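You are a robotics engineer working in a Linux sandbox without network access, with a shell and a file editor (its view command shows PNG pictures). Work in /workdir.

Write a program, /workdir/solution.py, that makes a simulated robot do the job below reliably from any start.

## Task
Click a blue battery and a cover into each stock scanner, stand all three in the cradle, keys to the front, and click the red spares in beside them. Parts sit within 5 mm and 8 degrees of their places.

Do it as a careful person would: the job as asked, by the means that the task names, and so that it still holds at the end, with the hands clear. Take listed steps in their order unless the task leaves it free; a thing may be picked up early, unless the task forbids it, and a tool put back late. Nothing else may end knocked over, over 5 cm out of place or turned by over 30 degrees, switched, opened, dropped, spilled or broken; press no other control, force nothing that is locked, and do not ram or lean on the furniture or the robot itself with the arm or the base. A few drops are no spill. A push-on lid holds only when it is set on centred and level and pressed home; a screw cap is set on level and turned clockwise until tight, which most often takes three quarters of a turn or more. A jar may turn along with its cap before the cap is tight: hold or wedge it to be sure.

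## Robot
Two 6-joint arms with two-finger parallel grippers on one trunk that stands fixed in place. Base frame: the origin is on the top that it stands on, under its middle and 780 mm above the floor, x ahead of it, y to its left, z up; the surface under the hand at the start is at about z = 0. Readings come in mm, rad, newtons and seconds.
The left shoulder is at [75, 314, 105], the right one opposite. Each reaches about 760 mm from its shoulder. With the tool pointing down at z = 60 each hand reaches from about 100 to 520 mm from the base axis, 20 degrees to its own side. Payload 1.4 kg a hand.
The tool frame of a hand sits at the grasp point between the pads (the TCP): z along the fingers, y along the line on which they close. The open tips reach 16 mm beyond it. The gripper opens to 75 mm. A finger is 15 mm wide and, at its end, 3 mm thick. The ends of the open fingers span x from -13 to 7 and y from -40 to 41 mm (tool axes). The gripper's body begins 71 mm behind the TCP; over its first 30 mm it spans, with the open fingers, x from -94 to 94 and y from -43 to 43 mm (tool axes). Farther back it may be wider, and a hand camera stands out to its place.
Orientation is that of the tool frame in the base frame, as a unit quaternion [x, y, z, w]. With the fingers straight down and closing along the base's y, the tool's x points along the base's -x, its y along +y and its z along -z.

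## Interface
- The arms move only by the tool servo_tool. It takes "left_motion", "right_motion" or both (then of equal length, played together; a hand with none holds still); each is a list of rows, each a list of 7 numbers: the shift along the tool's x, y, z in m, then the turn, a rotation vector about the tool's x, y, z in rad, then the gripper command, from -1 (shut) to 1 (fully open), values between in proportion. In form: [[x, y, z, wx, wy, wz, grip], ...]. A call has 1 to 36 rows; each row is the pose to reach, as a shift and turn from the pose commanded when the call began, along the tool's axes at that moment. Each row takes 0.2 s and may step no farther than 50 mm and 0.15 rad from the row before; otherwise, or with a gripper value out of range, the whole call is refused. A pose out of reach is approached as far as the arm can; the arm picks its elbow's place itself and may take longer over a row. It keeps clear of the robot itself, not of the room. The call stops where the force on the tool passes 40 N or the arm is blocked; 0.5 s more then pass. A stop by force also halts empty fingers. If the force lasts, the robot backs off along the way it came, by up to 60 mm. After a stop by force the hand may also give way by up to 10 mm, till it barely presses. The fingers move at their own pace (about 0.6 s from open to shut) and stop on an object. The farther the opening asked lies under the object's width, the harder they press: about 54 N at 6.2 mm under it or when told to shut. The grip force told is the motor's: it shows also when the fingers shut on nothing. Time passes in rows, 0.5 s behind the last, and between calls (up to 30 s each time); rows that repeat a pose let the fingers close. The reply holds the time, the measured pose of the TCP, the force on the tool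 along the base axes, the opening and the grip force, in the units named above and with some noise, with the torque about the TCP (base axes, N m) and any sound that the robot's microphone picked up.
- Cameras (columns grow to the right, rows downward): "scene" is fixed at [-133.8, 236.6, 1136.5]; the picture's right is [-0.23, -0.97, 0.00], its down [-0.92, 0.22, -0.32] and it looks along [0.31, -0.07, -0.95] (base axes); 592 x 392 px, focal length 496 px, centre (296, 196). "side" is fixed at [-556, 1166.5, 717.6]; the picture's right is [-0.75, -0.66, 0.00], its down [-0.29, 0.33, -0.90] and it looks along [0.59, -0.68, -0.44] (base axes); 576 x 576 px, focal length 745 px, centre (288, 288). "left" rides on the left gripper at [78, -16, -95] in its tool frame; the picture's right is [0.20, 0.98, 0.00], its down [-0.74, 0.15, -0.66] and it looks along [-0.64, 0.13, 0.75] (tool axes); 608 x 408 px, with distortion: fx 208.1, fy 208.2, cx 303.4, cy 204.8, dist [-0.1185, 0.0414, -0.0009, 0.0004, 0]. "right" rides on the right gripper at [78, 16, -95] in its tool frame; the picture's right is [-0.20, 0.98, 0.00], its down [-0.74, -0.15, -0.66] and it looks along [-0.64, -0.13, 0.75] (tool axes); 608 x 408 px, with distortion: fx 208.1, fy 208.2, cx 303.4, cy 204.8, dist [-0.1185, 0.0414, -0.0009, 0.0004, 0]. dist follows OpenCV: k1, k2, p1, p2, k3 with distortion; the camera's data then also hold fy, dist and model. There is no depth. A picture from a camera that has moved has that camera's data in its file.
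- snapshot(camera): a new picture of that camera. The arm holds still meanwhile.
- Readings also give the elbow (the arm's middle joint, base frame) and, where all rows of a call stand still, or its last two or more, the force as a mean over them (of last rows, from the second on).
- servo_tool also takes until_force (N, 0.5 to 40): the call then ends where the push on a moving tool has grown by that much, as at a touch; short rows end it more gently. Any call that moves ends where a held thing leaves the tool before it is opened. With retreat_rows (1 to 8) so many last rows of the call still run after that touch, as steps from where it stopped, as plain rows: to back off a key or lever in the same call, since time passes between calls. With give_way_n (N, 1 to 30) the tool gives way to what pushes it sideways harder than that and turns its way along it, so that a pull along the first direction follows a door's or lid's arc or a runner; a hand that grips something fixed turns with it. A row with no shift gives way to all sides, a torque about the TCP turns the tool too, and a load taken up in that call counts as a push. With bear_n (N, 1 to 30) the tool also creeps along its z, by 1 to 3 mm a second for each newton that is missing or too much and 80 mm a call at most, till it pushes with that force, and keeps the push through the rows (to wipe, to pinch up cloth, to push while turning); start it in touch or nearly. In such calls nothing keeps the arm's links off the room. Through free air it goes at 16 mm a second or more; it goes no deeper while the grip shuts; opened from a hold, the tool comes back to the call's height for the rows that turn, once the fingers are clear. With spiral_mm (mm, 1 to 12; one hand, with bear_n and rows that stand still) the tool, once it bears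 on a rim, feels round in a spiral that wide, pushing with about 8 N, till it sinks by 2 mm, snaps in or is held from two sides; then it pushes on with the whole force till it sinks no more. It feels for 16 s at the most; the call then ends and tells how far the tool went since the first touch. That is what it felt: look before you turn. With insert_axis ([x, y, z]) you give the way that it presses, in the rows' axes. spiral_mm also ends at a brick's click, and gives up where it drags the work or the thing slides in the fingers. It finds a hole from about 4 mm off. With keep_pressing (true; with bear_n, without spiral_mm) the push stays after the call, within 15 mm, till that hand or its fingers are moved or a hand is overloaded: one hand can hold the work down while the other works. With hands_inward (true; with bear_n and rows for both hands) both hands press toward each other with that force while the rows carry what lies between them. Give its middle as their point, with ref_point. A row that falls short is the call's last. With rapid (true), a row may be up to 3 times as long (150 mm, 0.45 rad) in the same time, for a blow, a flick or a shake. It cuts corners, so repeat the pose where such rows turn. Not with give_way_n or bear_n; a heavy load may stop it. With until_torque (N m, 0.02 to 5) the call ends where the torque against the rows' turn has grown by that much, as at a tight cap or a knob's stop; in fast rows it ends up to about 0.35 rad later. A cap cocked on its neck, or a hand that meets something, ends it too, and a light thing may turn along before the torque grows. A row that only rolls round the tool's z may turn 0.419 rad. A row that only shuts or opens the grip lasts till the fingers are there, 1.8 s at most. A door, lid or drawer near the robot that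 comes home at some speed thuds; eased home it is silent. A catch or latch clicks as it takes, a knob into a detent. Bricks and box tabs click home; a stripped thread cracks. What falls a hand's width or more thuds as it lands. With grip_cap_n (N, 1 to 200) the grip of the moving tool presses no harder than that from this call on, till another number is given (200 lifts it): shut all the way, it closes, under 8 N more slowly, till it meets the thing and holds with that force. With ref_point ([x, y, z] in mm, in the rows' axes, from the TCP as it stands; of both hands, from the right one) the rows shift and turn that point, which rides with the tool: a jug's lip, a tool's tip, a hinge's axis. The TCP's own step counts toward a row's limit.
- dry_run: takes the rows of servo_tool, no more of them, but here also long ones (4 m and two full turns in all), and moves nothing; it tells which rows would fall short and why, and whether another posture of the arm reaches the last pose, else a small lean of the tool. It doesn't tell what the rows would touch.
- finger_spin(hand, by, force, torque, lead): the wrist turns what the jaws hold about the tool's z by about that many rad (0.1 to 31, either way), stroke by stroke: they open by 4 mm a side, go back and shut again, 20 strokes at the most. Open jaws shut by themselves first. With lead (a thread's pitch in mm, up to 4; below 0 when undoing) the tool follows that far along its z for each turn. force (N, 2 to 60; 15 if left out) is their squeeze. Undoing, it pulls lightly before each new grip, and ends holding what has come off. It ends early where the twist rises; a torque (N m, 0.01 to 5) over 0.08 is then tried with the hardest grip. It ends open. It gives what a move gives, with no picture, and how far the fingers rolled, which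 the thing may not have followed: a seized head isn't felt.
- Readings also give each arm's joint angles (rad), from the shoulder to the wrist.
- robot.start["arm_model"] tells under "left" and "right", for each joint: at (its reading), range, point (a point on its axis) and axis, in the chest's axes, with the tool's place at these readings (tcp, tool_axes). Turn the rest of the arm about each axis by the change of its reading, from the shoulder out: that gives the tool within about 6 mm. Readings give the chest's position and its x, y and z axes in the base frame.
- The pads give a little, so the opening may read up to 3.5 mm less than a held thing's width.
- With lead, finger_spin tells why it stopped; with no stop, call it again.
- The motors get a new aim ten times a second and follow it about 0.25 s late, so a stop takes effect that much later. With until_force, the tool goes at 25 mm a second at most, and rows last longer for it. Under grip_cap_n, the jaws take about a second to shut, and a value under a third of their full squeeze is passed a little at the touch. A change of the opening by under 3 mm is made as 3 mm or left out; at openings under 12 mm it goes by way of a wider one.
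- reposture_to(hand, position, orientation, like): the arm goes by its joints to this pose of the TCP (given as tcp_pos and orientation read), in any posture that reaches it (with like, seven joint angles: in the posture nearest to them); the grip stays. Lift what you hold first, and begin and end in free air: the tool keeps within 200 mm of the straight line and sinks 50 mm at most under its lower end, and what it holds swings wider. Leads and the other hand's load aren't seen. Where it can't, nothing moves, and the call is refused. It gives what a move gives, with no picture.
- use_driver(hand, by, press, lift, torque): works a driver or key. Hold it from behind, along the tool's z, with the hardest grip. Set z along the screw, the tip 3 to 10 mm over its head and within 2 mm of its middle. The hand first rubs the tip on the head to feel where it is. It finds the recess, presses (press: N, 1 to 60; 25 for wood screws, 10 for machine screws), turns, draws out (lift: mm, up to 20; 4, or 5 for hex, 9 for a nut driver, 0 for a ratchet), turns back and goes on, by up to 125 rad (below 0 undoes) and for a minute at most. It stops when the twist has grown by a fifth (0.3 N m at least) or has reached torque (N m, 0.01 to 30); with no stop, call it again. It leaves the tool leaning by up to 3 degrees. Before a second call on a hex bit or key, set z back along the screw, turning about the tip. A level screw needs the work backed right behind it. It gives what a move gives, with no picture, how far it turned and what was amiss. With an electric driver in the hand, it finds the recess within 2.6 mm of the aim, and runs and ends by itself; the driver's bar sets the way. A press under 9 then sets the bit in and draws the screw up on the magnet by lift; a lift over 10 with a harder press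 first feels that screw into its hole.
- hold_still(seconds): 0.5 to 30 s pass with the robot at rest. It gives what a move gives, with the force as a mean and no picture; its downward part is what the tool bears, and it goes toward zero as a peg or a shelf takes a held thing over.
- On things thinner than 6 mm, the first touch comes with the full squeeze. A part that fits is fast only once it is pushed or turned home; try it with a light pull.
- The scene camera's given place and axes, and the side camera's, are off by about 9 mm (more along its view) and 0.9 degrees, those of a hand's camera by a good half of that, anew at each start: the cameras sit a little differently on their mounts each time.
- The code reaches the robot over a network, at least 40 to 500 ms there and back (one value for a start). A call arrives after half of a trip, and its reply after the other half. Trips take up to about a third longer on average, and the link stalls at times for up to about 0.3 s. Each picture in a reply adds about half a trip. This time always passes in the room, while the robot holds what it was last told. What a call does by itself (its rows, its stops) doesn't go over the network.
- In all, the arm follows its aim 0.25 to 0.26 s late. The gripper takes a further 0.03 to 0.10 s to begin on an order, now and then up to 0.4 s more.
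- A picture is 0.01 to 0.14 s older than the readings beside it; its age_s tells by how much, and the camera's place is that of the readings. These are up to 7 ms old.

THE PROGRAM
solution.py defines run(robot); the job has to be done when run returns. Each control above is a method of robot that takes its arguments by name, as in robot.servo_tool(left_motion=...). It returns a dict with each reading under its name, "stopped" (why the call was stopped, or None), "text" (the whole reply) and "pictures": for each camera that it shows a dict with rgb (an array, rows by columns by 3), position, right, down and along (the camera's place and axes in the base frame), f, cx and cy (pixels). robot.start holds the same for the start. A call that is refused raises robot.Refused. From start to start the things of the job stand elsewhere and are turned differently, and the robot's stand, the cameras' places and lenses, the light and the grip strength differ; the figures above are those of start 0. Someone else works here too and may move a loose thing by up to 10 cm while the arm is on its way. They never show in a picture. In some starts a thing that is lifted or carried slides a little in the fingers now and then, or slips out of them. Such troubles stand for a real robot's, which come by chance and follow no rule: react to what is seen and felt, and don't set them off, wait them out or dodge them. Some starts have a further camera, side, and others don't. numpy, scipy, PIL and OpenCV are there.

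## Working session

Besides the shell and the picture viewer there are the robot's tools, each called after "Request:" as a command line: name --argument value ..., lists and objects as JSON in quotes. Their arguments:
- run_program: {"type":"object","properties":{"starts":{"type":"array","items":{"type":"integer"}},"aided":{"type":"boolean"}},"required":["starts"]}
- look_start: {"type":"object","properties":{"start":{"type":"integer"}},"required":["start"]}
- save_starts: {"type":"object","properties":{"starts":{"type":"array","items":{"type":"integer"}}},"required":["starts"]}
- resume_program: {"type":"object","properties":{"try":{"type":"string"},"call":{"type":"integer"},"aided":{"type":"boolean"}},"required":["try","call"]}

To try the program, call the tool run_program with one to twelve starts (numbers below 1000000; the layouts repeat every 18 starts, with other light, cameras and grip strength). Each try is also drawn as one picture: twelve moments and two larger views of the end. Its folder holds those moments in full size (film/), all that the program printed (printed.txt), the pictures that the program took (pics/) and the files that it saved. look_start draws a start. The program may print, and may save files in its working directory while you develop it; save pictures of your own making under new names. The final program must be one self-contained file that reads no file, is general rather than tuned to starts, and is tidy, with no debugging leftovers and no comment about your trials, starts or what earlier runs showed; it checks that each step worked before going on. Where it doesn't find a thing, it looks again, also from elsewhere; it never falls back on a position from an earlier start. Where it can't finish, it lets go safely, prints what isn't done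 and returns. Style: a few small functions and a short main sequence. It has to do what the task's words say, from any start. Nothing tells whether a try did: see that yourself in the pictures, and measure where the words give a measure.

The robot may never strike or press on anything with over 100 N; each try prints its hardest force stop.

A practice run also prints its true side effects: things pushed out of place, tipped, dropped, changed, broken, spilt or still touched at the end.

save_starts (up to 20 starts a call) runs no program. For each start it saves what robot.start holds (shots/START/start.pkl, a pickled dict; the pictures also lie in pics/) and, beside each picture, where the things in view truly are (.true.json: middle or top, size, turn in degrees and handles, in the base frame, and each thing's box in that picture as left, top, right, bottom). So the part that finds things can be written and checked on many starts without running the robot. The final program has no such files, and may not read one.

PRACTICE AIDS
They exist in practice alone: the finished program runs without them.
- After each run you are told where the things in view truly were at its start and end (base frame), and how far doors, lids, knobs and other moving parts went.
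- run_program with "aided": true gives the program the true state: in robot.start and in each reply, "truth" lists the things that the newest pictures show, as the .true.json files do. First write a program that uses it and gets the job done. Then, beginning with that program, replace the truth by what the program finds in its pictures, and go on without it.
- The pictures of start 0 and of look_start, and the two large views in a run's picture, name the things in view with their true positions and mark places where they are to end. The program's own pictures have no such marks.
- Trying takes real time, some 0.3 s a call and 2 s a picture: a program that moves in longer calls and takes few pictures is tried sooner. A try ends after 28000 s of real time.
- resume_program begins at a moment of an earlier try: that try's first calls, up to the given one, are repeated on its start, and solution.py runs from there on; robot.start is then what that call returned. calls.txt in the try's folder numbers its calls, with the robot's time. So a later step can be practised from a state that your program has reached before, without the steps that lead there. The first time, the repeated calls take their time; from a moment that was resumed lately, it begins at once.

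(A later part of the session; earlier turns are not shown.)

View /tmp/a.png

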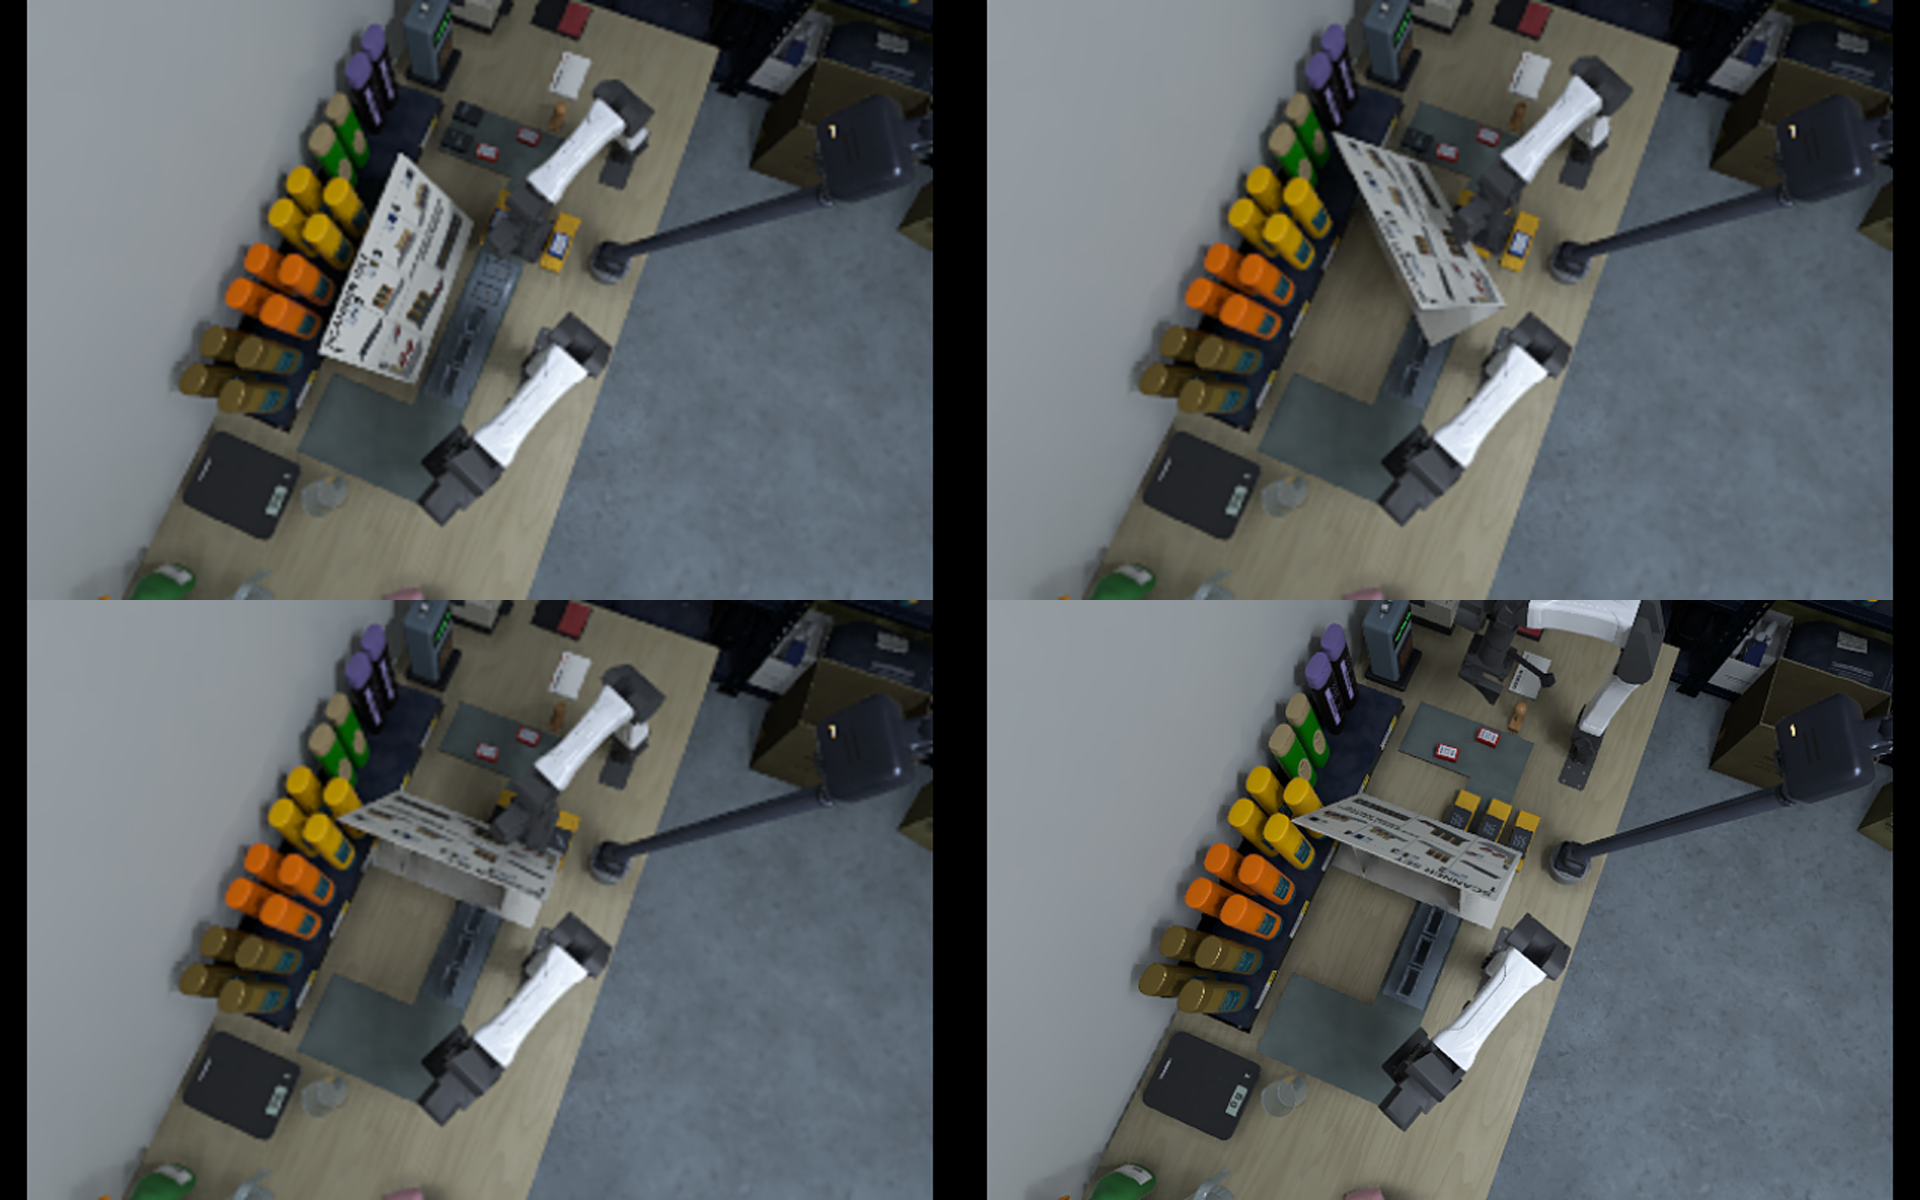

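```bash
cd /workdir; ls dev dev/src; wc -l dev/src/*.py solution.py
```

```text
dev:
ba0.py
cov.pkl
dv.py
e.py
e1.py
e2.py
e3.py
e4.py
e40.py
e41.py
e5.py
ed.py
errs.pkl
exp.py
g.sh
lib0.py
mk.py
mounts.pkl
old8.py
sol.py
src
src_c2
src_c3
src_c4
src_c5
src_c6
src_c7
src_c8
src_c9
t1.py
t10.py
t11.py
t12.py
t13.py
t14.py
t15.py
t16.py
t17.py
t18.py
t19.py
t2.py
t20.py
t21.py
t22.py
t23.py
t24.py
t25.py
t26.py
t27.py
t28.py
t29.py
t3.py
t30.py
t31.py
t32.py
t33.py
t34.py
t35.py
t36.py
t37.py
t38.py
t39.py
t4.py
t40.py
t41.py
t42.py
t43.py
t44.py
t45.py
t46.py
t47.py
t48.py
t49.py
t5.py
t50.py
t51.py
t52.py
t53.py
t54.py
t55.py
t56.py
t57.py
t58.py
t59.py
t6.py
t60.py
t61.py
t62.py
t63.py
t64.py
t65.py
t66.py
t67.py
t68.py
t69.py
t7.py
t70.py
t71.py
t72.py
t8.py
t9.py
tr.py
vis0.py

dev/src:
p1.py
p2.py
p3.py
p4.py
tail.py
x1.py
x2.py
x3.py
   357 dev/src/p1.py
   379 dev/src/p2.py
   355 dev/src/p3.py
   503 dev/src/p4.py
   124 dev/src/tail.py
   109 dev/src/x1.py
    34 dev/src/x2.py
    30 dev/src/x3.py
  1720 solution.py
  3611 total
```

```bash
cd /workdir/dev; cat src/p1.py
```

```text
"""Fits batteries and covers to the stock scanners, stands them in the cradle, adds the spares.

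Lengths are in mm. A pose is a 4x4 matrix; a small motion is a shift and a rotation vector.
A part's own frame has x along its length, z up and the origin in the middle of its underside.
"""
import collections
import contextlib
import functools
import itertools

import cv2
import numpy as np
from scipy.ndimage import gaussian_filter1d, maximum_filter, maximum_filter1d
from scipy.sparse.csgraph import dijkstra
from scipy.spatial.distance import pdist, squareform
from scipy.spatial.transform import Rotation

X, Y, Z = np.eye(3)
DEG = np.pi / 180
inv, norm = np.linalg.inv, np.linalg.norm
RANDOM = np.random.default_rng(0)


class Trouble(Exception):
    """A step did not work out; it may be tried again."""


class NoRoom(Trouble):
    """An arm has no free way to where it should go."""


# ---------------------------------------------------------------- geometry

def pose(shift=(0, 0, 0), turn=(0, 0, 0)):
    many = np.broadcast_shapes(np.shape(shift), np.shape(turn))[:-1]
    T = np.tile(np.eye(4), (*many, 1, 1))
    turns = Rotation.from_rotvec(np.reshape(turn, (-1, 3))).as_matrix()
    T[..., :3, :3], T[..., :3, 3] = turns.reshape(*np.shape(turn), 3), shift
    return T


def motion(T):
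    return np.r_[T[:3, 3], Rotation.from_matrix(T[:3, :3]).as_rotvec()]


def moved(T, step):
    return T @ pose(step[:3], step[3:])


def apply(T, points):
    return np.asarray(points, float) @ np.swapaxes(T[..., :3, :3], -1, -2) + T[..., None, :3, 3]


def cross_matrix(v):
    return np.cross(np.eye(3), v)


def adjoint(T):
    R = T[:3, :3]
    return np.block([[R, cross_matrix(T[:3, 3]) @ R], [np.zeros((3, 3)), R]])


def unit(v):
    return v / (norm(v, axis=-1, keepdims=True) + 1e-12)


def heading(v):
    return np.arctan2(v[1], v[0]) / DEG


def flat(place, yaw=0):
    return pose(place, Z * yaw * DEG)


def hand_pose(place, yaw=0, tilt=0):
    """Fingers down, then raised by tilt toward the heading yaw; the camera is behind them."""
    return flat(place, yaw) @ pose(turn=Y * (180 - tilt) * DEG)


def gap(a, b):
    """Distance in mm and angle in degrees between two poses."""
    step = motion(inv(a) @ b)
    return norm(step[:3]), norm(step[3:]) / DEG


def corners(low, high):
    return np.array(list(itertools.product(*zip(low, high))), float)


def box(T, low, high):
    """An obstacle: the pose of its middle and its half size."""
    return T @ pose(np.add(low, high) / 2), np.subtract(high, low) / 2


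def distance(points, boxes):
    """Signed distance of each point from the nearest box."""
    poses, halves = map(np.array, zip(*boxes))
    beyond = np.abs(apply(inv(poses), points.reshape(-1, 3))) - halves[:, None]
    each = norm(np.maximum(beyond, 0), axis=-1) + np.minimum(beyond.max(-1), 0)
    return each.min(0).reshape(points.shape[:-1])


def jumbled(items, amount):
    """The items, each about so many places out of its order."""
    items = list(items)
    return [items[k] for k in np.argsort(RANDOM.normal(range(len(items)), amount))]


def above(tool, height):
    """A hand's pose raised within the plane of its fingers' faces."""
    across = tool[:3, 1]
    return pose(height * unit(Z - across[2] * across)) @ tool


# ---------------------------------------------------------------- arms

class Arm:
    """One arm, with a running estimate of how far its joints are from their readings."""

    JOINTS = [0, 1, 3, 4, 5, 6]
    STEADY_ERROR = np.array([.6, .9, .9, 1.5, 1.8, 1.5]) * DEG
    POSTURE_ERROR = np.array([.3, .3, .3, .5, .6, .5]) * DEG
    PLAY = np.array([.2, .2, .2, .6, .9, .6]) * DEG

    def __init__(self, robot, side, reply):
        """reply is the robot's latest, and is shared by both arms."""
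        self.robot, self.side, self.reply = robot, side, reply
        model, chest = robot.start["arm_model"][side], np.array(robot.start["chest position"])
        self.zero, self.limits, pivots, axes = (
            np.array(model[key], float)[self.JOINTS] for key in ("at", "range", "point", "axis"))
        self.pivots, self.axes = pivots + chest, unit(axes)
        self.base = pose((*self.pivots[0, :2], 0))
        self.twists = np.zeros((6, 4, 4))
        self.twists[:, :3, :3] = [cross_matrix(axis) for axis in self.axes]
        self.twists[:, :3, 3] = np.cross(self.pivots, self.axes)
        self.home = pose(model["tcp"] + chest,
                         Rotation.from_matrix(np.transpose(model["tool_axes"])).as_rotvec())
        camera = robot.start["pictures"][side]
        axes = np.transpose([camera[key] for key in ("right", "down", "along")])
        self.mount = inv(self.reading) @ pose(camera["position"],
                                              Rotation.from_matrix(axes).as_rotvec())
        self.errors, self.checked_at = np.zeros((2, 6)), self.value("joint angles")
        self.opening, self.load, self.clicked, self.knocks = 75., None, False, 0

    def value(self, name):
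        return np.array(self.reply[f"{self.side}_{name}"], float)

    @property
    def reading(self):
        return pose(self.value("tcp_pos"), Rotation.from_quat(self.value("orientation")).as_rotvec())

    @property
    def nearness(self):
        """How much of the error found in the last checked posture holds in the present one."""
        return np.exp(-norm(self.value("joint angles") - self.checked_at))

    @property
    def offsets(self):
        return self.errors[0] + self.errors[1] * self.nearness

    @property
    def joints(self):
        return self.value("joint angles")[self.JOINTS] + self.offsets

    @property
    def tool(self):
        return inv(self.to_reading(self.joints)) @ self.reading

    def to_reading(self, joints):
        return self.forward(joints - self.offsets) @ inv(self.forward(joints))

    def bearing(self, place):
        return heading(np.subtract(place[:2], self.pivots[0, :2]))

    def around(self, bearing, radius, height):
        return apply(self.base @ flat(0 * Z, bearing), [(radius, 0, height)])[0]

    def links(self, joints):
        angles = np.moveaxis(joints - self.zero, -1, 0)[..., None, None]
        turns = [np.eye(4) + np.sin(a) * K + (1 - np.cos(a)) * (K @ K)
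                 for a, K in zip(angles, self.twists)]
        return list(itertools.accumulate(turns, np.matmul))

    def forward(self, joints):
        return self.links(joints)[-1] @ self.home

    def jacobian(self, joints):
        return np.transpose([adjoint(link) @ np.r_[K[:3, 3], axis]
                             for link, K, axis in zip(self.links(joints), self.twists, self.axes)])

    def solve(self, target, joints=None, reserve=.03):
        """The joint angles that come nearest to a pose, and by how many mm they miss it."""
        if joints is None:
            joints = np.array([self.bearing(target[:3, 3]) * DEG * self.axes[0, 2],
                               .3, 1.5, 1.2, 1.57, 0])
        weights = np.array([1, 1, 1, 200, 200, 200])
        low, high = (self.limits + (reserve, -reserve)).T + self.offsets
        for _ in range(30):
            T = self.forward(joints)
            miss = weights * motion(inv(T) @ target)
            if norm(miss) < .01:
                break
            A = weights[:, None] * (adjoint(inv(T)) @ self.jacobian(joints))
            step = np.linalg.solve(A.T @ A + 100 * np.eye(6), A.T @ miss)
            A = A * np.where(step > 0, joints < high, joints > low)
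            step = np.linalg.solve(A.T @ A + 100 * np.eye(6), A.T @ miss)
            joints = np.clip(joints + step / max(1, 2 * np.abs(step).max()), low, high)
            if norm(step) < 1e-4 * norm(miss):
                break
        return joints, norm(miss)

    def balls(self, opening):
        """Middles and radii of balls that fill the hand, in the tool's frame."""
        half = opening / 2
        return np.array([(x, side * y, z, radius) for side in (-1, 1) for x, y, z, radius in (
            (3, half, 12, 4), (-9, half, 12, 4), (1, half + 1, -3, 5), (-18, half + 1, -3, 5),
            (0, half + 1, -17, 8), (-25, half + 1, -17, 8), (-5, half + 7, -40, 12),
            (-38, half + 7, -45, 12), (-5, half + 15, -62, 13), (-40, half + 15, -62, 13),
            (-74, half + 12, -66, 13), (-80, 30, -86, 16), (-45, 30, -86, 16), (-10, 30, -86, 16),
            (85, 16, -100, 16), (-44, 0, -150 + 25 * side, 38))])

    def room(self, target, boxes, opening, slack):
        """The bare arm's clearance at a pose; far below zero unless that is well within reach."""
        hand = self.balls(opening)
        if min(distance(apply(target, hand[:, :3]), boxes) - hand[:, 3]) < -9:
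            return -99
        joints, miss = self.solve(target, reserve=.09)
        return self.clearance(joints, boxes, hand) if miss < slack else -99

    def clearance(self, joints, boxes, hand):
        """For each posture, the least room between the boxes and the arm with the balls of hand."""
        links, forearm = self.links(joints), np.linspace(self.pivots[2], self.pivots[3], 5)
        points = np.concatenate([apply(links[5] @ self.home, hand[:, :3]), apply(links[2], forearm),
                                 apply(links[3], self.pivots[4:5])], axis=-2)
        room = distance(points, boxes) - np.r_[hand[:, 3], 40, 30, 30, 30, 45, 50]
        from_base = norm(points[..., :-6, :2] - self.pivots[0, :2], axis=-1)[..., hand[:, 3] < 5]
        from_upper_arm = norm(apply(links[1], np.linspace(self.pivots[1], self.pivots[2], 12))
                              - apply(links[5] @ self.home, [self.mount[:3, 3] + (7, 0, -5)]), axis=-1)
        return np.concatenate([room, from_base - 70, from_upper_arm - 70], axis=-1).min(-1)

    def route(self, goal, boxes, retries):
        """A short, low chain of postures that keeps a margin, or as much as its ends allow."""
        start, hand, margin = self.joints, self.balls(self.value("width")), 22 + 15 * self.knocks
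        if self.load:
            hand = np.r_[hand, np.pad(apply(self.load.in_hand, self.load.kind.hull), ((0, 0), (0, 1)))]
        nodes, weights = [start, goal], np.array([1, 1, 1, .5, .5, .2])
        ends = [(self.forward(q)[:3, 3], self.clearance(q, boxes, hand)) for q in nodes]
        if ends[1][1] < -4:
            raise NoRoom(f"the {self.side} arm has no room where it should go")

        def roomy(postures):
            places = self.forward(postures)[..., :3, 3]
            allowed = [room - 2 + norm(places - end, axis=-1) / 8 for end, room in ends]
            least = np.minimum(margin, np.min(allowed, 0))
            return np.all(self.clearance(postures, boxes, hand) >= least)

        @functools.cache
        def free(a, b):
            count = int(norm((nodes[a] - nodes[b]) * weights) * 30) + 3
            return not (retries and b == 1) and roomy(np.linspace(nodes[a], nodes[b], count))

        def shortest():
            lengths = squareform(pdist(nodes * weights) + .1)
            while (before := dijkstra(lengths, indices=1, return_predecessors=True)[1])[0] >= 0:
                chain = [0]
                while chain[-1] != 1:
                    chain.append(before[chain[-1]])
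                blocked = [leg for leg in zip(chain, chain[1:]) if not free(*sorted(leg))]
                if not blocked:
                    return [nodes[k] for k in chain]
                lengths[blocked[0]] = lengths[blocked[0][::-1]] = 0

        if free(0, 1):
            return nodes
        for up, spread in ((20, 0), (45, 0), (90, 0), (140, 10), (90, 20), (140, 40), (90, 40),
                           (90, 60), (140, 90), (90, 120)):
            for share, back in itertools.product(np.linspace(0, 1, 7), (0, 40, 90, 160)):
                between = start + share * (goal - start)
                T = self.forward(between) @ flat(0 * Z, RANDOM.normal(0, spread / 2))
                T[:3, 3] += (up * Z - back * unit((T[:3, 3] - self.pivots[0]) * (1, 1, 0))
                             + RANDOM.normal(0, spread, 3) * (1, 1, .4))
                via, _ = self.solve(T, between, .12 + .09 * retries)
                if roomy(via):
                    nodes.append(via)
            if chain := shortest():
                return chain
        raise NoRoom(f"the {self.side} arm has no free way")

    def send(self, steps, **options):
        """Play steps (poses seen from the tool as it stands) and return why they were stopped."""
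        grip = self.opening / 37.5 - 1
        rows = [[*map(float, motion(step) * (1e-3, 1e-3, 1e-3, 1, 1, 1)), grip] for step in steps]
        reply = self.robot.servo_tool(**{f"{self.side}_motion": rows}, **options)
        self.reply.update(reply)
        self.clicked |= "snap" in str(reply.get("heard"))
        return reply["stopped"]

    def paced(self, chain):
        """The postures, one for each row, that lead along a chain and ease in and out."""
        path = np.vstack([np.linspace(a, b, 60) for a, b in zip(chain, chain[1:])])
        poses = self.forward(path)
        rows = np.cumsum([0] + [max(np.divide(gap(a, b), (28, 5.5)))
                                for a, b in zip(poses, poses[1:])])
        eased = (1 - np.cos(np.linspace(0, np.pi, int(rows[-1] * np.pi / 2) + 3)[1:])) / 2
        return np.transpose([np.interp(eased * rows[-1], rows, angle) for angle in path.T])

    def follow(self, path):
        """Go through postures; false if the arm falls short. After a knock it backs off."""
        origin = self.reading
        for first in range(0, len(path), 35):
            readings = self.forward(path[first:first + 35] - self.offsets)
            if stopped := self.send([inv(origin) @ T for T in (*readings, readings[-1])]):
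                self.knocks += 1
                self.line(self.forward(path[max(0, norm(path - self.joints, axis=1).argmin() - 4)]))
                raise Trouble(f"the {self.side} arm was stopped: {stopped}")
            origin = readings[-1]
            if max(np.divide(gap(self.reading, origin), (35, 15))) > 1:
                say('SHORT', self.side, gap(self.reading, origin))  # dev
                return False
        return True

    def travel(self, target, boxes):
        """Go to a pose through free air, or as near to it as the arm can."""
        goal = self.solve(target)[0]
        if not any(self.follow(self.paced(self.route(goal, boxes, k))) for k in range(3)):
            raise NoRoom(f"the {self.side} arm does not get where it should go")

    def line(self, target, stride=15, **options):
        """Go straight to a pose; returns why the move was stopped, if it was."""
        goal = self.to_reading(self.solve(target, self.joints)[0]) @ target
        step = motion(inv(self.reading) @ goal)
        count = min(35, int(max(norm(step[:3]) / stride, norm(step[3:]) / .08)) + 1)
        return self.send([moved(np.eye(4), step * min(1, k / count))
                          for k in range(1, count + 2)], **options)

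    def settle(self, target, within=1.):
        """Go straight to a pose and take out what friction and sag leave over."""
        for _ in range(5):
            stopped = self.line(target)
            if stopped:
                raise Trouble(f"the {self.side} arm was stopped: {stopped}")
            off, turned = gap(self.tool, target)
            if off < within and turned < .8 * within:
                break

    def shift(self, by, **options):
        return self.line(pose(by) @ self.tool, **options)

    def bear(self, force, rows, **options):
        """Press straight down."""
        down = [float(share) for share in -self.tool[2, :3]]
        return self.send([np.eye(4)] * rows, bear_n=force, insert_axis=down, **options)

    def grip(self, opening):
        self.opening = float(opening)
        self.send([np.eye(4)])
        return float(self.value("width"))
```

```bash
cd /workdir/dev; cat src/p2.py
```

```text
# ---------------------------------------------------------------- what the parts look like

# Weights of red, green and blue. Those of a hue add up to zero.
LIGHT, YELLOW, BLUE, RED, WHITE, NOT_YELLOW = np.array(
    [(2, 2, 2), (3, 3, -6), (-3, -3, 6), (6, -3, -3), (0, 6, 0), (-3, -3, 5.9)]) / 6
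WALL = 4.2
EDGE = np.dtype([("point", float, 3), ("along", float, 3), ("face", float, 3), ("side", float, 3),
                 ("colour", float, 3), ("outline", bool), ("radius", float), ("room", float)])


def edge(a, b, count, face, side, colour, outline=False, radius=0, room=99):
    """Points from a to b where the colour falls off toward side; room is the way to its like."""
    a, b = np.array(a, float), np.array(b, float)
    return [(a + (b - a) * (k + .5) / count, unit(b - a), face, side, colour, outline, radius, room)
            for k in range(count)]


def patch(middle, size, counts, colour, room, face=Z):
    """The borders of a rectangle on a level face."""
    found = []
    for (along, across), count, sign in (
            (*pair, sign) for pair in zip(((X, Y), (Y, X)), counts) for sign in (-1, 1)):
        centre = middle + sign * across * (across[:2] @ size) / 2
        half = along * max((along[:2] @ size) / 2 - 1.5, .4)
        found += edge(centre - half, centre + half, count, face, sign * across, colour, room=room)
    return found


def block(middle, size, counts, colour, radius=0, room=99):
    """The edges of a block, each of which counts where it lies on the block's outline."""
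    half, found = np.array(size) / 2 - radius, []
    for (along, a, b), count in zip(((X, Y, Z), (Y, Z, X), (Z, X, Y)), counts):
        for face, side in itertools.product((a, -a), (b, -b)):
            centre, reach = middle + (face + side) * half, along * (along @ half - 2)
            found += edge(centre - reach, centre + reach, count, face, side, colour,
                          True, radius, room)
    return found


def well(floor):
    """The low black wall round a battery's seat."""
    found = []
    for sign in (-1, 1):
        for place, size, counts in ((19 * Y, (57.3, 2.8, WALL), (14, 0, 0)),
                                    (30.05 * X, (2.8, 35.2, WALL), (0, 9, 0))):
            found += block(floor + sign * place + WALL / 2 * Z, size, counts, -LIGHT, room=3)
    return found


def battery_edges(seat, height, sides, ends, label=WHITE):
    body = seat + height / 2 * Z, (55, 33.3, height)
    return (patch(seat + height * Z, (44.35, 26.3), (12, 8), label, 3)
            + block(*body, (12, 0, 0), sides) + block(*body, (0, 8, 2), ends))


def filled_well(floor, height, *colours):
    return (battery_edges(floor + WALL * Z, height - WALL, *colours)
            + block(floor + WALL / 2 * Z, (62.9, 40.8, WALL), (12, 8, 0), -LIGHT, room=3))


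def cover_edges(seat, way):
    """A cover's stripes lie a little off its middle, toward one end or the other."""
    top = seat + (way / 2, 0, 18)
    stripes = [patch(top + 4.02 * k * X, (1.9, 28.2), (0, 3), LIGHT, 1.6) for k in range(-3, 4)]
    ends = [patch(top + 4.02 * k * X, (1.9, 28.2), (1, 0), LIGHT, 4) for k in range(-3, 4)]
    return (sum(stripes + ends, patch(top, (26, 28.2), (0, 7), LIGHT, 2.5))
            + block(seat + 9 * Z, (68.9, 47.4, 18), (14, 10, 2), -LIGHT))


def cradle_edges(*spares):
    """spares are the numbers of the bays that are filled."""
    found = []
    for rim in POCKETS:
        found += patch(rim, (33.9, 68), (7, 12), LIGHT, 3) + patch(rim, (27.2, 61.3), (7, 12), -LIGHT, 3)
    for k, bay in enumerate(BAYS):
        contacts = [patch(bay + y * Y, (8, 3), (2, 1), YELLOW, 2) for y in (-5, 0, 5)]
        found += filled_well(bay, 19, RED, RED) if k in spares else sum(contacts, well(bay))
    return found


def transformed(edges, T):
    edges = edges.copy()
    edges["point"] = apply(T, edges["point"])
    for key in ("along", "face", "side"):
        edges[key] = (edges[key] @ T[:3, :3].T).round(9)
    return edges


class Kind:
    """A sort of part: its body, the hump on that (foot and size) and its sets of edges."""

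    def __init__(self, name, size, *looks, hump=None, carries=None):
        self.name, self.size, self.is_scanner = name, np.array(size, float), "scanner" in name
        self.looks, self.carries = [np.array(edges, EDGE) for edges in looks], carries
        blocks = [(0 * Z, self.size), (0 * Z, self.size * (1 / 3, 1, 1))] + [hump] * bool(hump)
        spans = [foot + np.multiply(size, ((-.5, -.5, 0), (.5, .5, 1))) for foot, size in blocks]
        self.hull = np.vstack([corners(*span) for span in spans])
        self.solids = [box(np.eye(4), *span) for span in spans[::2]]

    def boxes(self, T):
        return [(T @ middle, half) for middle, half in self.solids]

    def middle(self, T):
        return apply(T, [self.size * Z / 2])[0]

    def settled(self, T):
        """The pose that it sinks to on the bare bench."""
        rest = rest_of(T)
        turn = T[:2, :3] @ rest[:2, :3].T
        level = flat(0 * Z, heading((np.trace(turn), turn[1, 0] - turn[0, 1]))) @ rest
        ground = apply(level, self.hull)[:, 2].min()
        return pose((*(self.middle(T) - self.middle(level))[:2], 6 - ground)) @ level

    def leaning(self, axis, lean):
        """Its pose when raised from lying flat: on an edge, or turned over in its place."""
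        pivot = np.cross(axis, Z) * self.size / 2 if lean < 90 else self.size * Z / 2
        T = pose(pivot, axis * lean * DEG) @ pose(-pivot)
        return pose(-apply(T, self.hull)[:, 2].min() * Z) @ T

    def alike(self, T):
        """The poses in which it looks and fits as it does at T."""
        return [T] if self.is_scanner or self is CRADLE else [T, T @ flat(0 * Z, 180)]

    def flat_guesses(self, middle, radius, count=20000):
        """Many poses in which it may lie flat round middle."""
        count, turn = (3000, .35) if self is CRADLE else (count, np.pi)
        places = (middle + RANDOM.uniform(-radius, radius, (count, 3))) * (1, 1, 0) + 6 * Z
        return pose(places, Z * RANDOM.uniform(-turn, turn, (count, 1)))

    def fallen_guesses(self, middle, radius, likely, count=29000):
        """Many poses in which it may lie round middle after a fall, and some near a likely one."""
        leans = RANDOM.normal(size=(count, 3)) * (1, 1, 0) * RANDOM.uniform(0, 25 * DEG, (count, 1))
        turns = pose(turn=leans) @ RANDOM.choice(RESTS, count, p=(.4, .2, .15, .15, .05, .05))
        points = apply(turns, self.hull)
        turns[:, :3, 3] = (Z * RANDOM.exponential(8, (count, 1)) - 2 * Z
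                           - points.min(1) - np.ptp(points, axis=1) * (.5, .5, 0))
        steps = RANDOM.normal(size=(2, count // 10, 3)) * RANDOM.uniform(.1, 1, (count // 10, 1))
        return np.vstack([self.flat_guesses(middle, radius, count) @ turns,
                          pose(steps[0] * (40, 40, 15)) @ likely @ pose(turn=steps[1] * 12 * DEG)])


SEAT = np.array([-11.7, 0, 20.5])
BAYS = [np.array([0, y, 12.2]) for y in (-151, -89)]
POCKETS = [np.array([.5, y, 44]) for y in (134.8, 59.6, -15.5)]
BODY = (block(10.25 * Z, (149.55, 53.5, 20.5), (30, 12, 2), YELLOW, 4)
        + patch(-15.75 * X, (104.7, 44.8), (16, 10), NOT_YELLOW, 4, -Z)
        + patch(-15.3 * X, (11, 27.4), (3, 8), RED, 4, -Z))

BATTERY = Kind("blue battery", (56, 34, 14), battery_edges(0 * Z, 14, BLUE, NOT_YELLOW))
SPARE = Kind("red spare", (56, 34, 19), battery_edges(0 * Z, 19, RED, RED))
COVER = Kind("cover", (70, 48, 18), *(cover_edges(0 * Z, way) for way in (1, -1)))
EMPTY = Kind("empty scanner", (150, 54, 20.5), BODY + well(SEAT), hump=(SEAT, (63, 41, WALL)))
LOADED = Kind("scanner with battery", EMPTY.size,
              BODY + filled_well(SEAT, 14, Z, Z, (1, 0, -.4)),
              hump=(SEAT, (63, 41, 14)), carries=BATTERY)
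CLOSED = Kind("scanner with cover", EMPTY.size, *(BODY + cover_edges(SEAT, way) for way in (1, -1)),
              hump=(SEAT, COVER.size), carries=COVER)
CRADLE = Kind("cradle", (100, 364, 16), cradle_edges(), cradle_edges(0), cradle_edges(1),
              hump=(POCKETS[1] * (1, 1, 0), (36, 220, 44)))

RESTS = [pose(turn=turn * 90 * DEG) for turn in (0 * X, 2 * X, X, -X, Y, -Y)]


def rest_of(T):
    """The turn that lays a part on the side which is the lowest at T."""
    return max(RESTS, key=lambda rest: rest[2] @ (*T[2, :3], 0))


def finger_edges(width):
    found, facing = [], np.array([.6, 0, -.8])
    for s in (-1, 1):
        for a, b, count, side in (((-17.5, 0, 5), (-44.9, 0, -35), 14, (-.3, -s, .3)),
                                  ((5, 3, 8), (5.9, 5.6, -10), 6, s * Y),
                                  ((5.9, 8.2, -18), (5.9, 18.1, -42), 10, s * Y),
                                  ((5, .5, 14), (5, 1.5, 14), 2, X + Z)):
            ends = (np.array([a, b]) + Y * width / 2) * (1, s, 1)
            found += edge(*ends, count, facing, side, -LIGHT)
    return np.array(found, EDGE)


def gripper_solids(width):
    """Corner points of convex pieces that make up the fingers and the gripper's body."""
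    sections = [(16, -13, 7, 3), (-15, -32, 7, 8), (-38, -48, 7, 18), (-60, -88, 7, 30)]
    rings = [corners((back, 0, z), (front, thick, z)) + Y * width / 2
             for z, back, front, thick in sections]
    fingers = [np.vstack(pair) * (1, s, 1) for s in (-1, 1) for pair in zip(rings, rings[1:])]
    return fingers + [corners((-95, -70, -100), (7, 70, -58))]


# ---------------------------------------------------------------- pictures

Sight = collections.namedtuple("Sight", "share pose covariance support")


def best_of(sights):
    return max(sights, key=lambda sight: sight.share)


class View:
    """A picture of a hand camera. Poses here are in the camera's frame."""

    def __init__(self, picture):
        self.lens = {key: picture[key] for key in ("f", "fy", "cx", "cy", "dist")}
        self.image = cv2.GaussianBlur(np.float32(picture["rgb"]), (5, 5), .6)
        self.hidden = np.zeros(self.image.shape[:2], np.float32)

    def project(self, points):
        x, y = np.moveaxis(points[..., :2] / np.maximum(points[..., 2:], 1), -1, 0)
        k1, k2, p1, p2, k3 = self.lens["dist"]
        r = np.minimum(x * x + y * y, 25)
        bulge = 1 + r * (k1 + r * (k2 + r * k3))
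        u = x * bulge + 2 * p1 * x * y + p2 * (r + 2 * x * x)
        v = y * bulge + 2 * p2 * x * y + p1 * (r + 2 * y * y)
        return np.stack([self.lens["f"] * u + self.lens["cx"],
                         self.lens["fy"] * v + self.lens["cy"]], -1)

    def hide(self, points):
        """Leave out the pixels that a convex solid covers."""
        outline = cv2.convexHull(np.int32(np.clip(self.project(points), -2000, 2000)))
        cv2.fillConvexPoly(self.hidden, outline, 1)
        cv2.polylines(self.hidden, [outline], True, 1, 5)

    def sample(self, pixels):
        """Colours at a grid of pixels, and whether each can be seen."""
        pixels = np.float32(np.clip(pixels, -9, 2000))
        hidden = cv2.remap(self.hidden, pixels, None, cv2.INTER_LINEAR, borderValue=1)
        return cv2.remap(self.image, pixels, None, cv2.INTER_CUBIC), hidden < .1

    def blackness(self, poses):
        """For each pose of a cover, which share of its inside is black in the picture."""
        colours, seen = self.sample(self.project(apply(poses, .7 * COVER.hull + 2.7 * Z)))
        black = seen & (colours.max(-1) < 80) & (colours @ YELLOW < 3)
        return black.sum(-1) / np.maximum(seen.sum(-1), 10)

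    def lay_out(self, edges, T):
        """The edges that face the camera: their pixels, normals, scales and pose derivatives."""
        if inv(T)[2, 3] < SEAT[2] / 2:  # from its key side, a scanner hides what is on its back
            edges = edges[edges["point"][:, 2] < SEAT[2] - 1]
        points, along, face, side = (transformed(edges, T)[key] for key in EDGE.names[:4])
        front, flank = (face * points).sum(1) < 0, (side * points).sum(1) < 0
        out = unit(np.cross(along, points))
        out *= np.sign((out * (side + face * edges["outline"][:, None])).sum(1))[:, None]
        points += out * edges["radius"][:, None]
        pixels = self.project(points)
        slopes = np.stack([self.project(points + .01 * e) - pixels for e in (X, Y, Z)], -1) * 100
        normal = unit(np.einsum("nij,nj->ni", slopes, along))[:, ::-1] * (1, -1)
        slope = np.einsum("ni,nij->nj", normal, slopes)
        sign = np.sign((slope * out).sum(1))[:, None]
        normal, slope = normal * sign, slope * sign
        scale = np.where(edges["outline"], (slope * out).sum(1), np.abs((slope * side).sum(1)))
        seen = (np.where(edges["outline"], front != flank, front) & (points[:, 2] > 20)
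                & (edges["room"] * scale > 1.4) & self.sample(pixels[None])[1][0])
        change = np.c_[slope, np.cross(points, slope)] @ adjoint(T)
        return edges[seen], pixels[seen], normal[seen], scale[seen], change[seen]

    def contrast(self, edges, pixels, normal, offsets):
        """How sharply each edge's colour falls at the offsets along its normal, and how bright."""
        def across(shift):
            line = pixels[:, None] + normal[:, None] * (offsets + shift)[:, None]
            samples = [self.sample(line + k * normal[:, None, ::-1] * (1, -1)) for k in (-1, 0, 1)]
            colours = np.mean([colour for colour, _ in samples], 0)
            level = np.einsum("nsc,nc->ns", colours, edges["colour"])
            level[(level < 0) & (edges["colour"] == BLUE).all(1)[:, None]] = 0
            return level, colours.mean(2), samples[1][1]
        inner, outer = np.array(across(-.5)), np.array(across(.5))
        return (inner[0] - outer[0]) * inner[2] * outer[2], (inner[1] + outer[1]) / 2 + 15

    def snap(self, edges, T, spread, reach):
        """The best of many poses drawn round T, judged by the edges within reach pixels."""
        edges, pixels, normal, _, change = self.lay_out(edges, T)
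        if len(edges) < 12:
            return T
        fall, light = self.contrast(edges, pixels, normal, np.arange(-reach, reach + .1, .5))
        strength, best = np.tanh(np.maximum(fall / light - .015, 0) / .06), np.zeros(6)
        for blur, share in ((reach / 3, 1), (reach / 6, .4), (reach / 12, .15)):
            blurred = gaussian_filter1d(maximum_filter1d(strength, int(blur) | 1), blur / 2 + .5)
            steps = np.vstack([best, best + RANDOM.normal(size=(2500, 6)) * spread * share])
            cells = np.clip(np.rint(2 * (steps @ change.T + reach)), 0, 4 * reach).astype(int)
            best = steps[(blurred[np.arange(len(edges)), cells].mean(1)
                          - .01 * ((steps / spread) ** 2).sum(1)).argmax()]
        return moved(T, best)

    def refine(self, edges, T, prior, spread):
        """Fit a pose to the nearest edges, and tell which share of them match."""
        covariance = np.diag(spread ** 2)
        for reach in (3, 3, 2, 2, 1.5, 1.5):
            seen, pixels, normal, scale, change = self.lay_out(edges, T)
            if len(seen) < 20:
                return Sight(0, T, covariance, 0)
            offsets = np.arange(-reach - .25, reach + .3, .25)
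            fall, light = self.contrast(seen, pixels, normal, offsets)
            near = np.abs(offsets) <= np.minimum(reach, seen["room"] * scale)[:, None]
            rows, peak = np.arange(len(seen)), np.where(near, fall, -999).argmax(1)
            a, b, c = (fall[rows, peak + k] for k in (-1, 0, 1))
            sharp = (b > .022 * light[rows, peak]) & (b >= a) & (b >= c)
            miss = offsets[peak] + (a - c) / np.minimum(a - 2 * b + c, -1e-6) / 8
            pull, step = motion(inv(T) @ prior) / spread ** 2, np.zeros(6)
            for _ in range(3):
                weight = sharp / (1 + ((miss - change @ step) * 4 / reach) ** 2) / .5 ** 2
                covariance = inv(change.T @ (weight[:, None] * change) + np.diag(spread ** -2))
                step = covariance @ (change.T @ (weight * miss) + pull)
            T = moved(T, step)
        match, crosswise = sharp & (np.abs(miss - change @ step) < .8), np.abs(seen["along"][:, 1]) > .9
        share = min(match[which].sum() / max(which.sum(), least)
                    for which, least in ((crosswise, 4), (~crosswise, 20)))
        return Sight(share, T, covariance, match.sum() - (~match).sum())

    def fit(self, edges, T, spread):
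        """Find a part's pose near T; spread tells how far off T may be, in mm and degrees."""
        spread = np.multiply(spread, (1, 1, 1, DEG, DEG, DEG))
        fits = [self.refine(edges, T, T, spread)]
        for reach in (14, 30):
            if fits[-1].share < .85:
                near = self.snap(edges, self.snap(edges, T, spread, reach), spread / 3, 8)
                fits.append(self.refine(edges, near, T, spread))
        return best_of(fits)

    def find(self, kind, T, spread):
        return best_of(self.fit(edges, T, spread) for edges in kind.looks)

    def edge_maps(self, colours):
        """For each colour and each of 16 ways in the picture, how sharply it falls off that way."""
        image, maps = cv2.GaussianBlur(self.image, (5, 5), .8), []
        ways = np.float32([flat(0 * Z, k * 22.5)[:2, 0] for k in range(16)])
        for colour in np.float32(colours):
            level, light = image @ colour, image.mean(2) + 15
            fall = -np.stack(np.gradient(level)[::-1], -1)
            strength = np.tanh(np.maximum(norm(fall, axis=-1) / light - .01, 0) / .05)
            if colour.sum() == 0:
                strength *= cv2.dilate(np.uint8(level > .15 * light), np.ones((5, 5)))
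            maps += [strength * np.maximum(unit(fall) @ way, 0) ** 4 * (self.hidden == 0)
                     for way in ways]
        return maps

    def agreement(self, edges, layers, poses, maps):
        """For each of many poses, by how much the edges found outweigh the edges missing."""
        eye = inv(poses)[:, None, :3, 3]
        rays = edges["point"] - eye
        front, flank = (np.einsum("nmi,mi->nm", rays, edges[key]) < 0 for key in ("face", "side"))
        seen = np.where(edges["outline"], front != flank, front)
        seen &= (eye[..., 2] > SEAT[2] / 2) | (edges["point"][:, 2] < SEAT[2] - 1)
        n, m = np.nonzero(seen)
        out, turns = unit(np.cross(edges["along"][m], rays[n, m])), poses[n, :3, :3]
        outward = edges["side"] + edges["face"] * edges["outline"][:, None]
        out *= np.sign((out * outward[m]).sum(1))[:, None]
        points = np.einsum("nij,nj->ni", turns, rays[n, m] + out * edges["radius"][m, None])
        way = np.rint(heading(np.einsum("nij,nj->in", turns, out)) / 22.5).astype(int) % 16
        u, v = np.clip(np.rint(self.project(points)), 0, np.array(maps.shape[:0:-1]) - 1).astype(int).T
        return np.bincount(n, maps[16 * layers[m] + way, v, u], len(poses))

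    def candidates(self, kind, poses, spread, count):
        """Breed the likeliest poses of a kind from many guesses, by steps of about spread."""
        edges = kind.looks[0][kind.looks[0]["room"] > 2]
        edges = edges[::max(2, len(edges) // 120)]
        colours, layers = np.unique(edges["colour"], axis=0, return_inverse=True)
        sharp, blind = self.edge_maps(colours), np.pad(self.hidden[1:-1, 1:-1], 1, constant_values=1)
        for reach in (9, 7, 5, 5, 3, 3, 1):
            maps = np.array([np.where(blind, -.1, cv2.blur(cv2.dilate(one, np.ones((reach, reach))),
                                                           (reach, reach)) - .35) for one in sharp])
            scores = np.concatenate([self.agreement(edges, layers, poses[k:k + 2000], maps)
                                     for k in range(0, len(poses), 2000)])
            best = distinct(kind, poses[np.argsort(-scores)[:5000]], 15 * reach)
            steps = RANDOM.normal(size=(len(best), 400 // reach, 6)) * spread * reach / 9
            steps[:, 0] = 0
            poses = (best[:, None] @ pose(steps[..., :3], steps[..., 3:] * DEG)).reshape(-1, 4, 4)
        return best[:count]


def distinct(kind, poses, count):
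    """The first so many poses, without those that are much like an earlier one."""
    marks = np.array([apply(T, kind.hull[[0, 3, 5]]).reshape(-1, 9) for T in kind.alike(poses)])
    kept, left = [], np.arange(len(poses))
    while len(left) and len(kept) < count:
        kept.append(left[0])
        apart = norm(marks[:, left] - marks[0, left[0]], axis=-1).min(0)
        left = left[apart > 1.2 * min(kind.size[1], 54)]
    return poses[kept]
```

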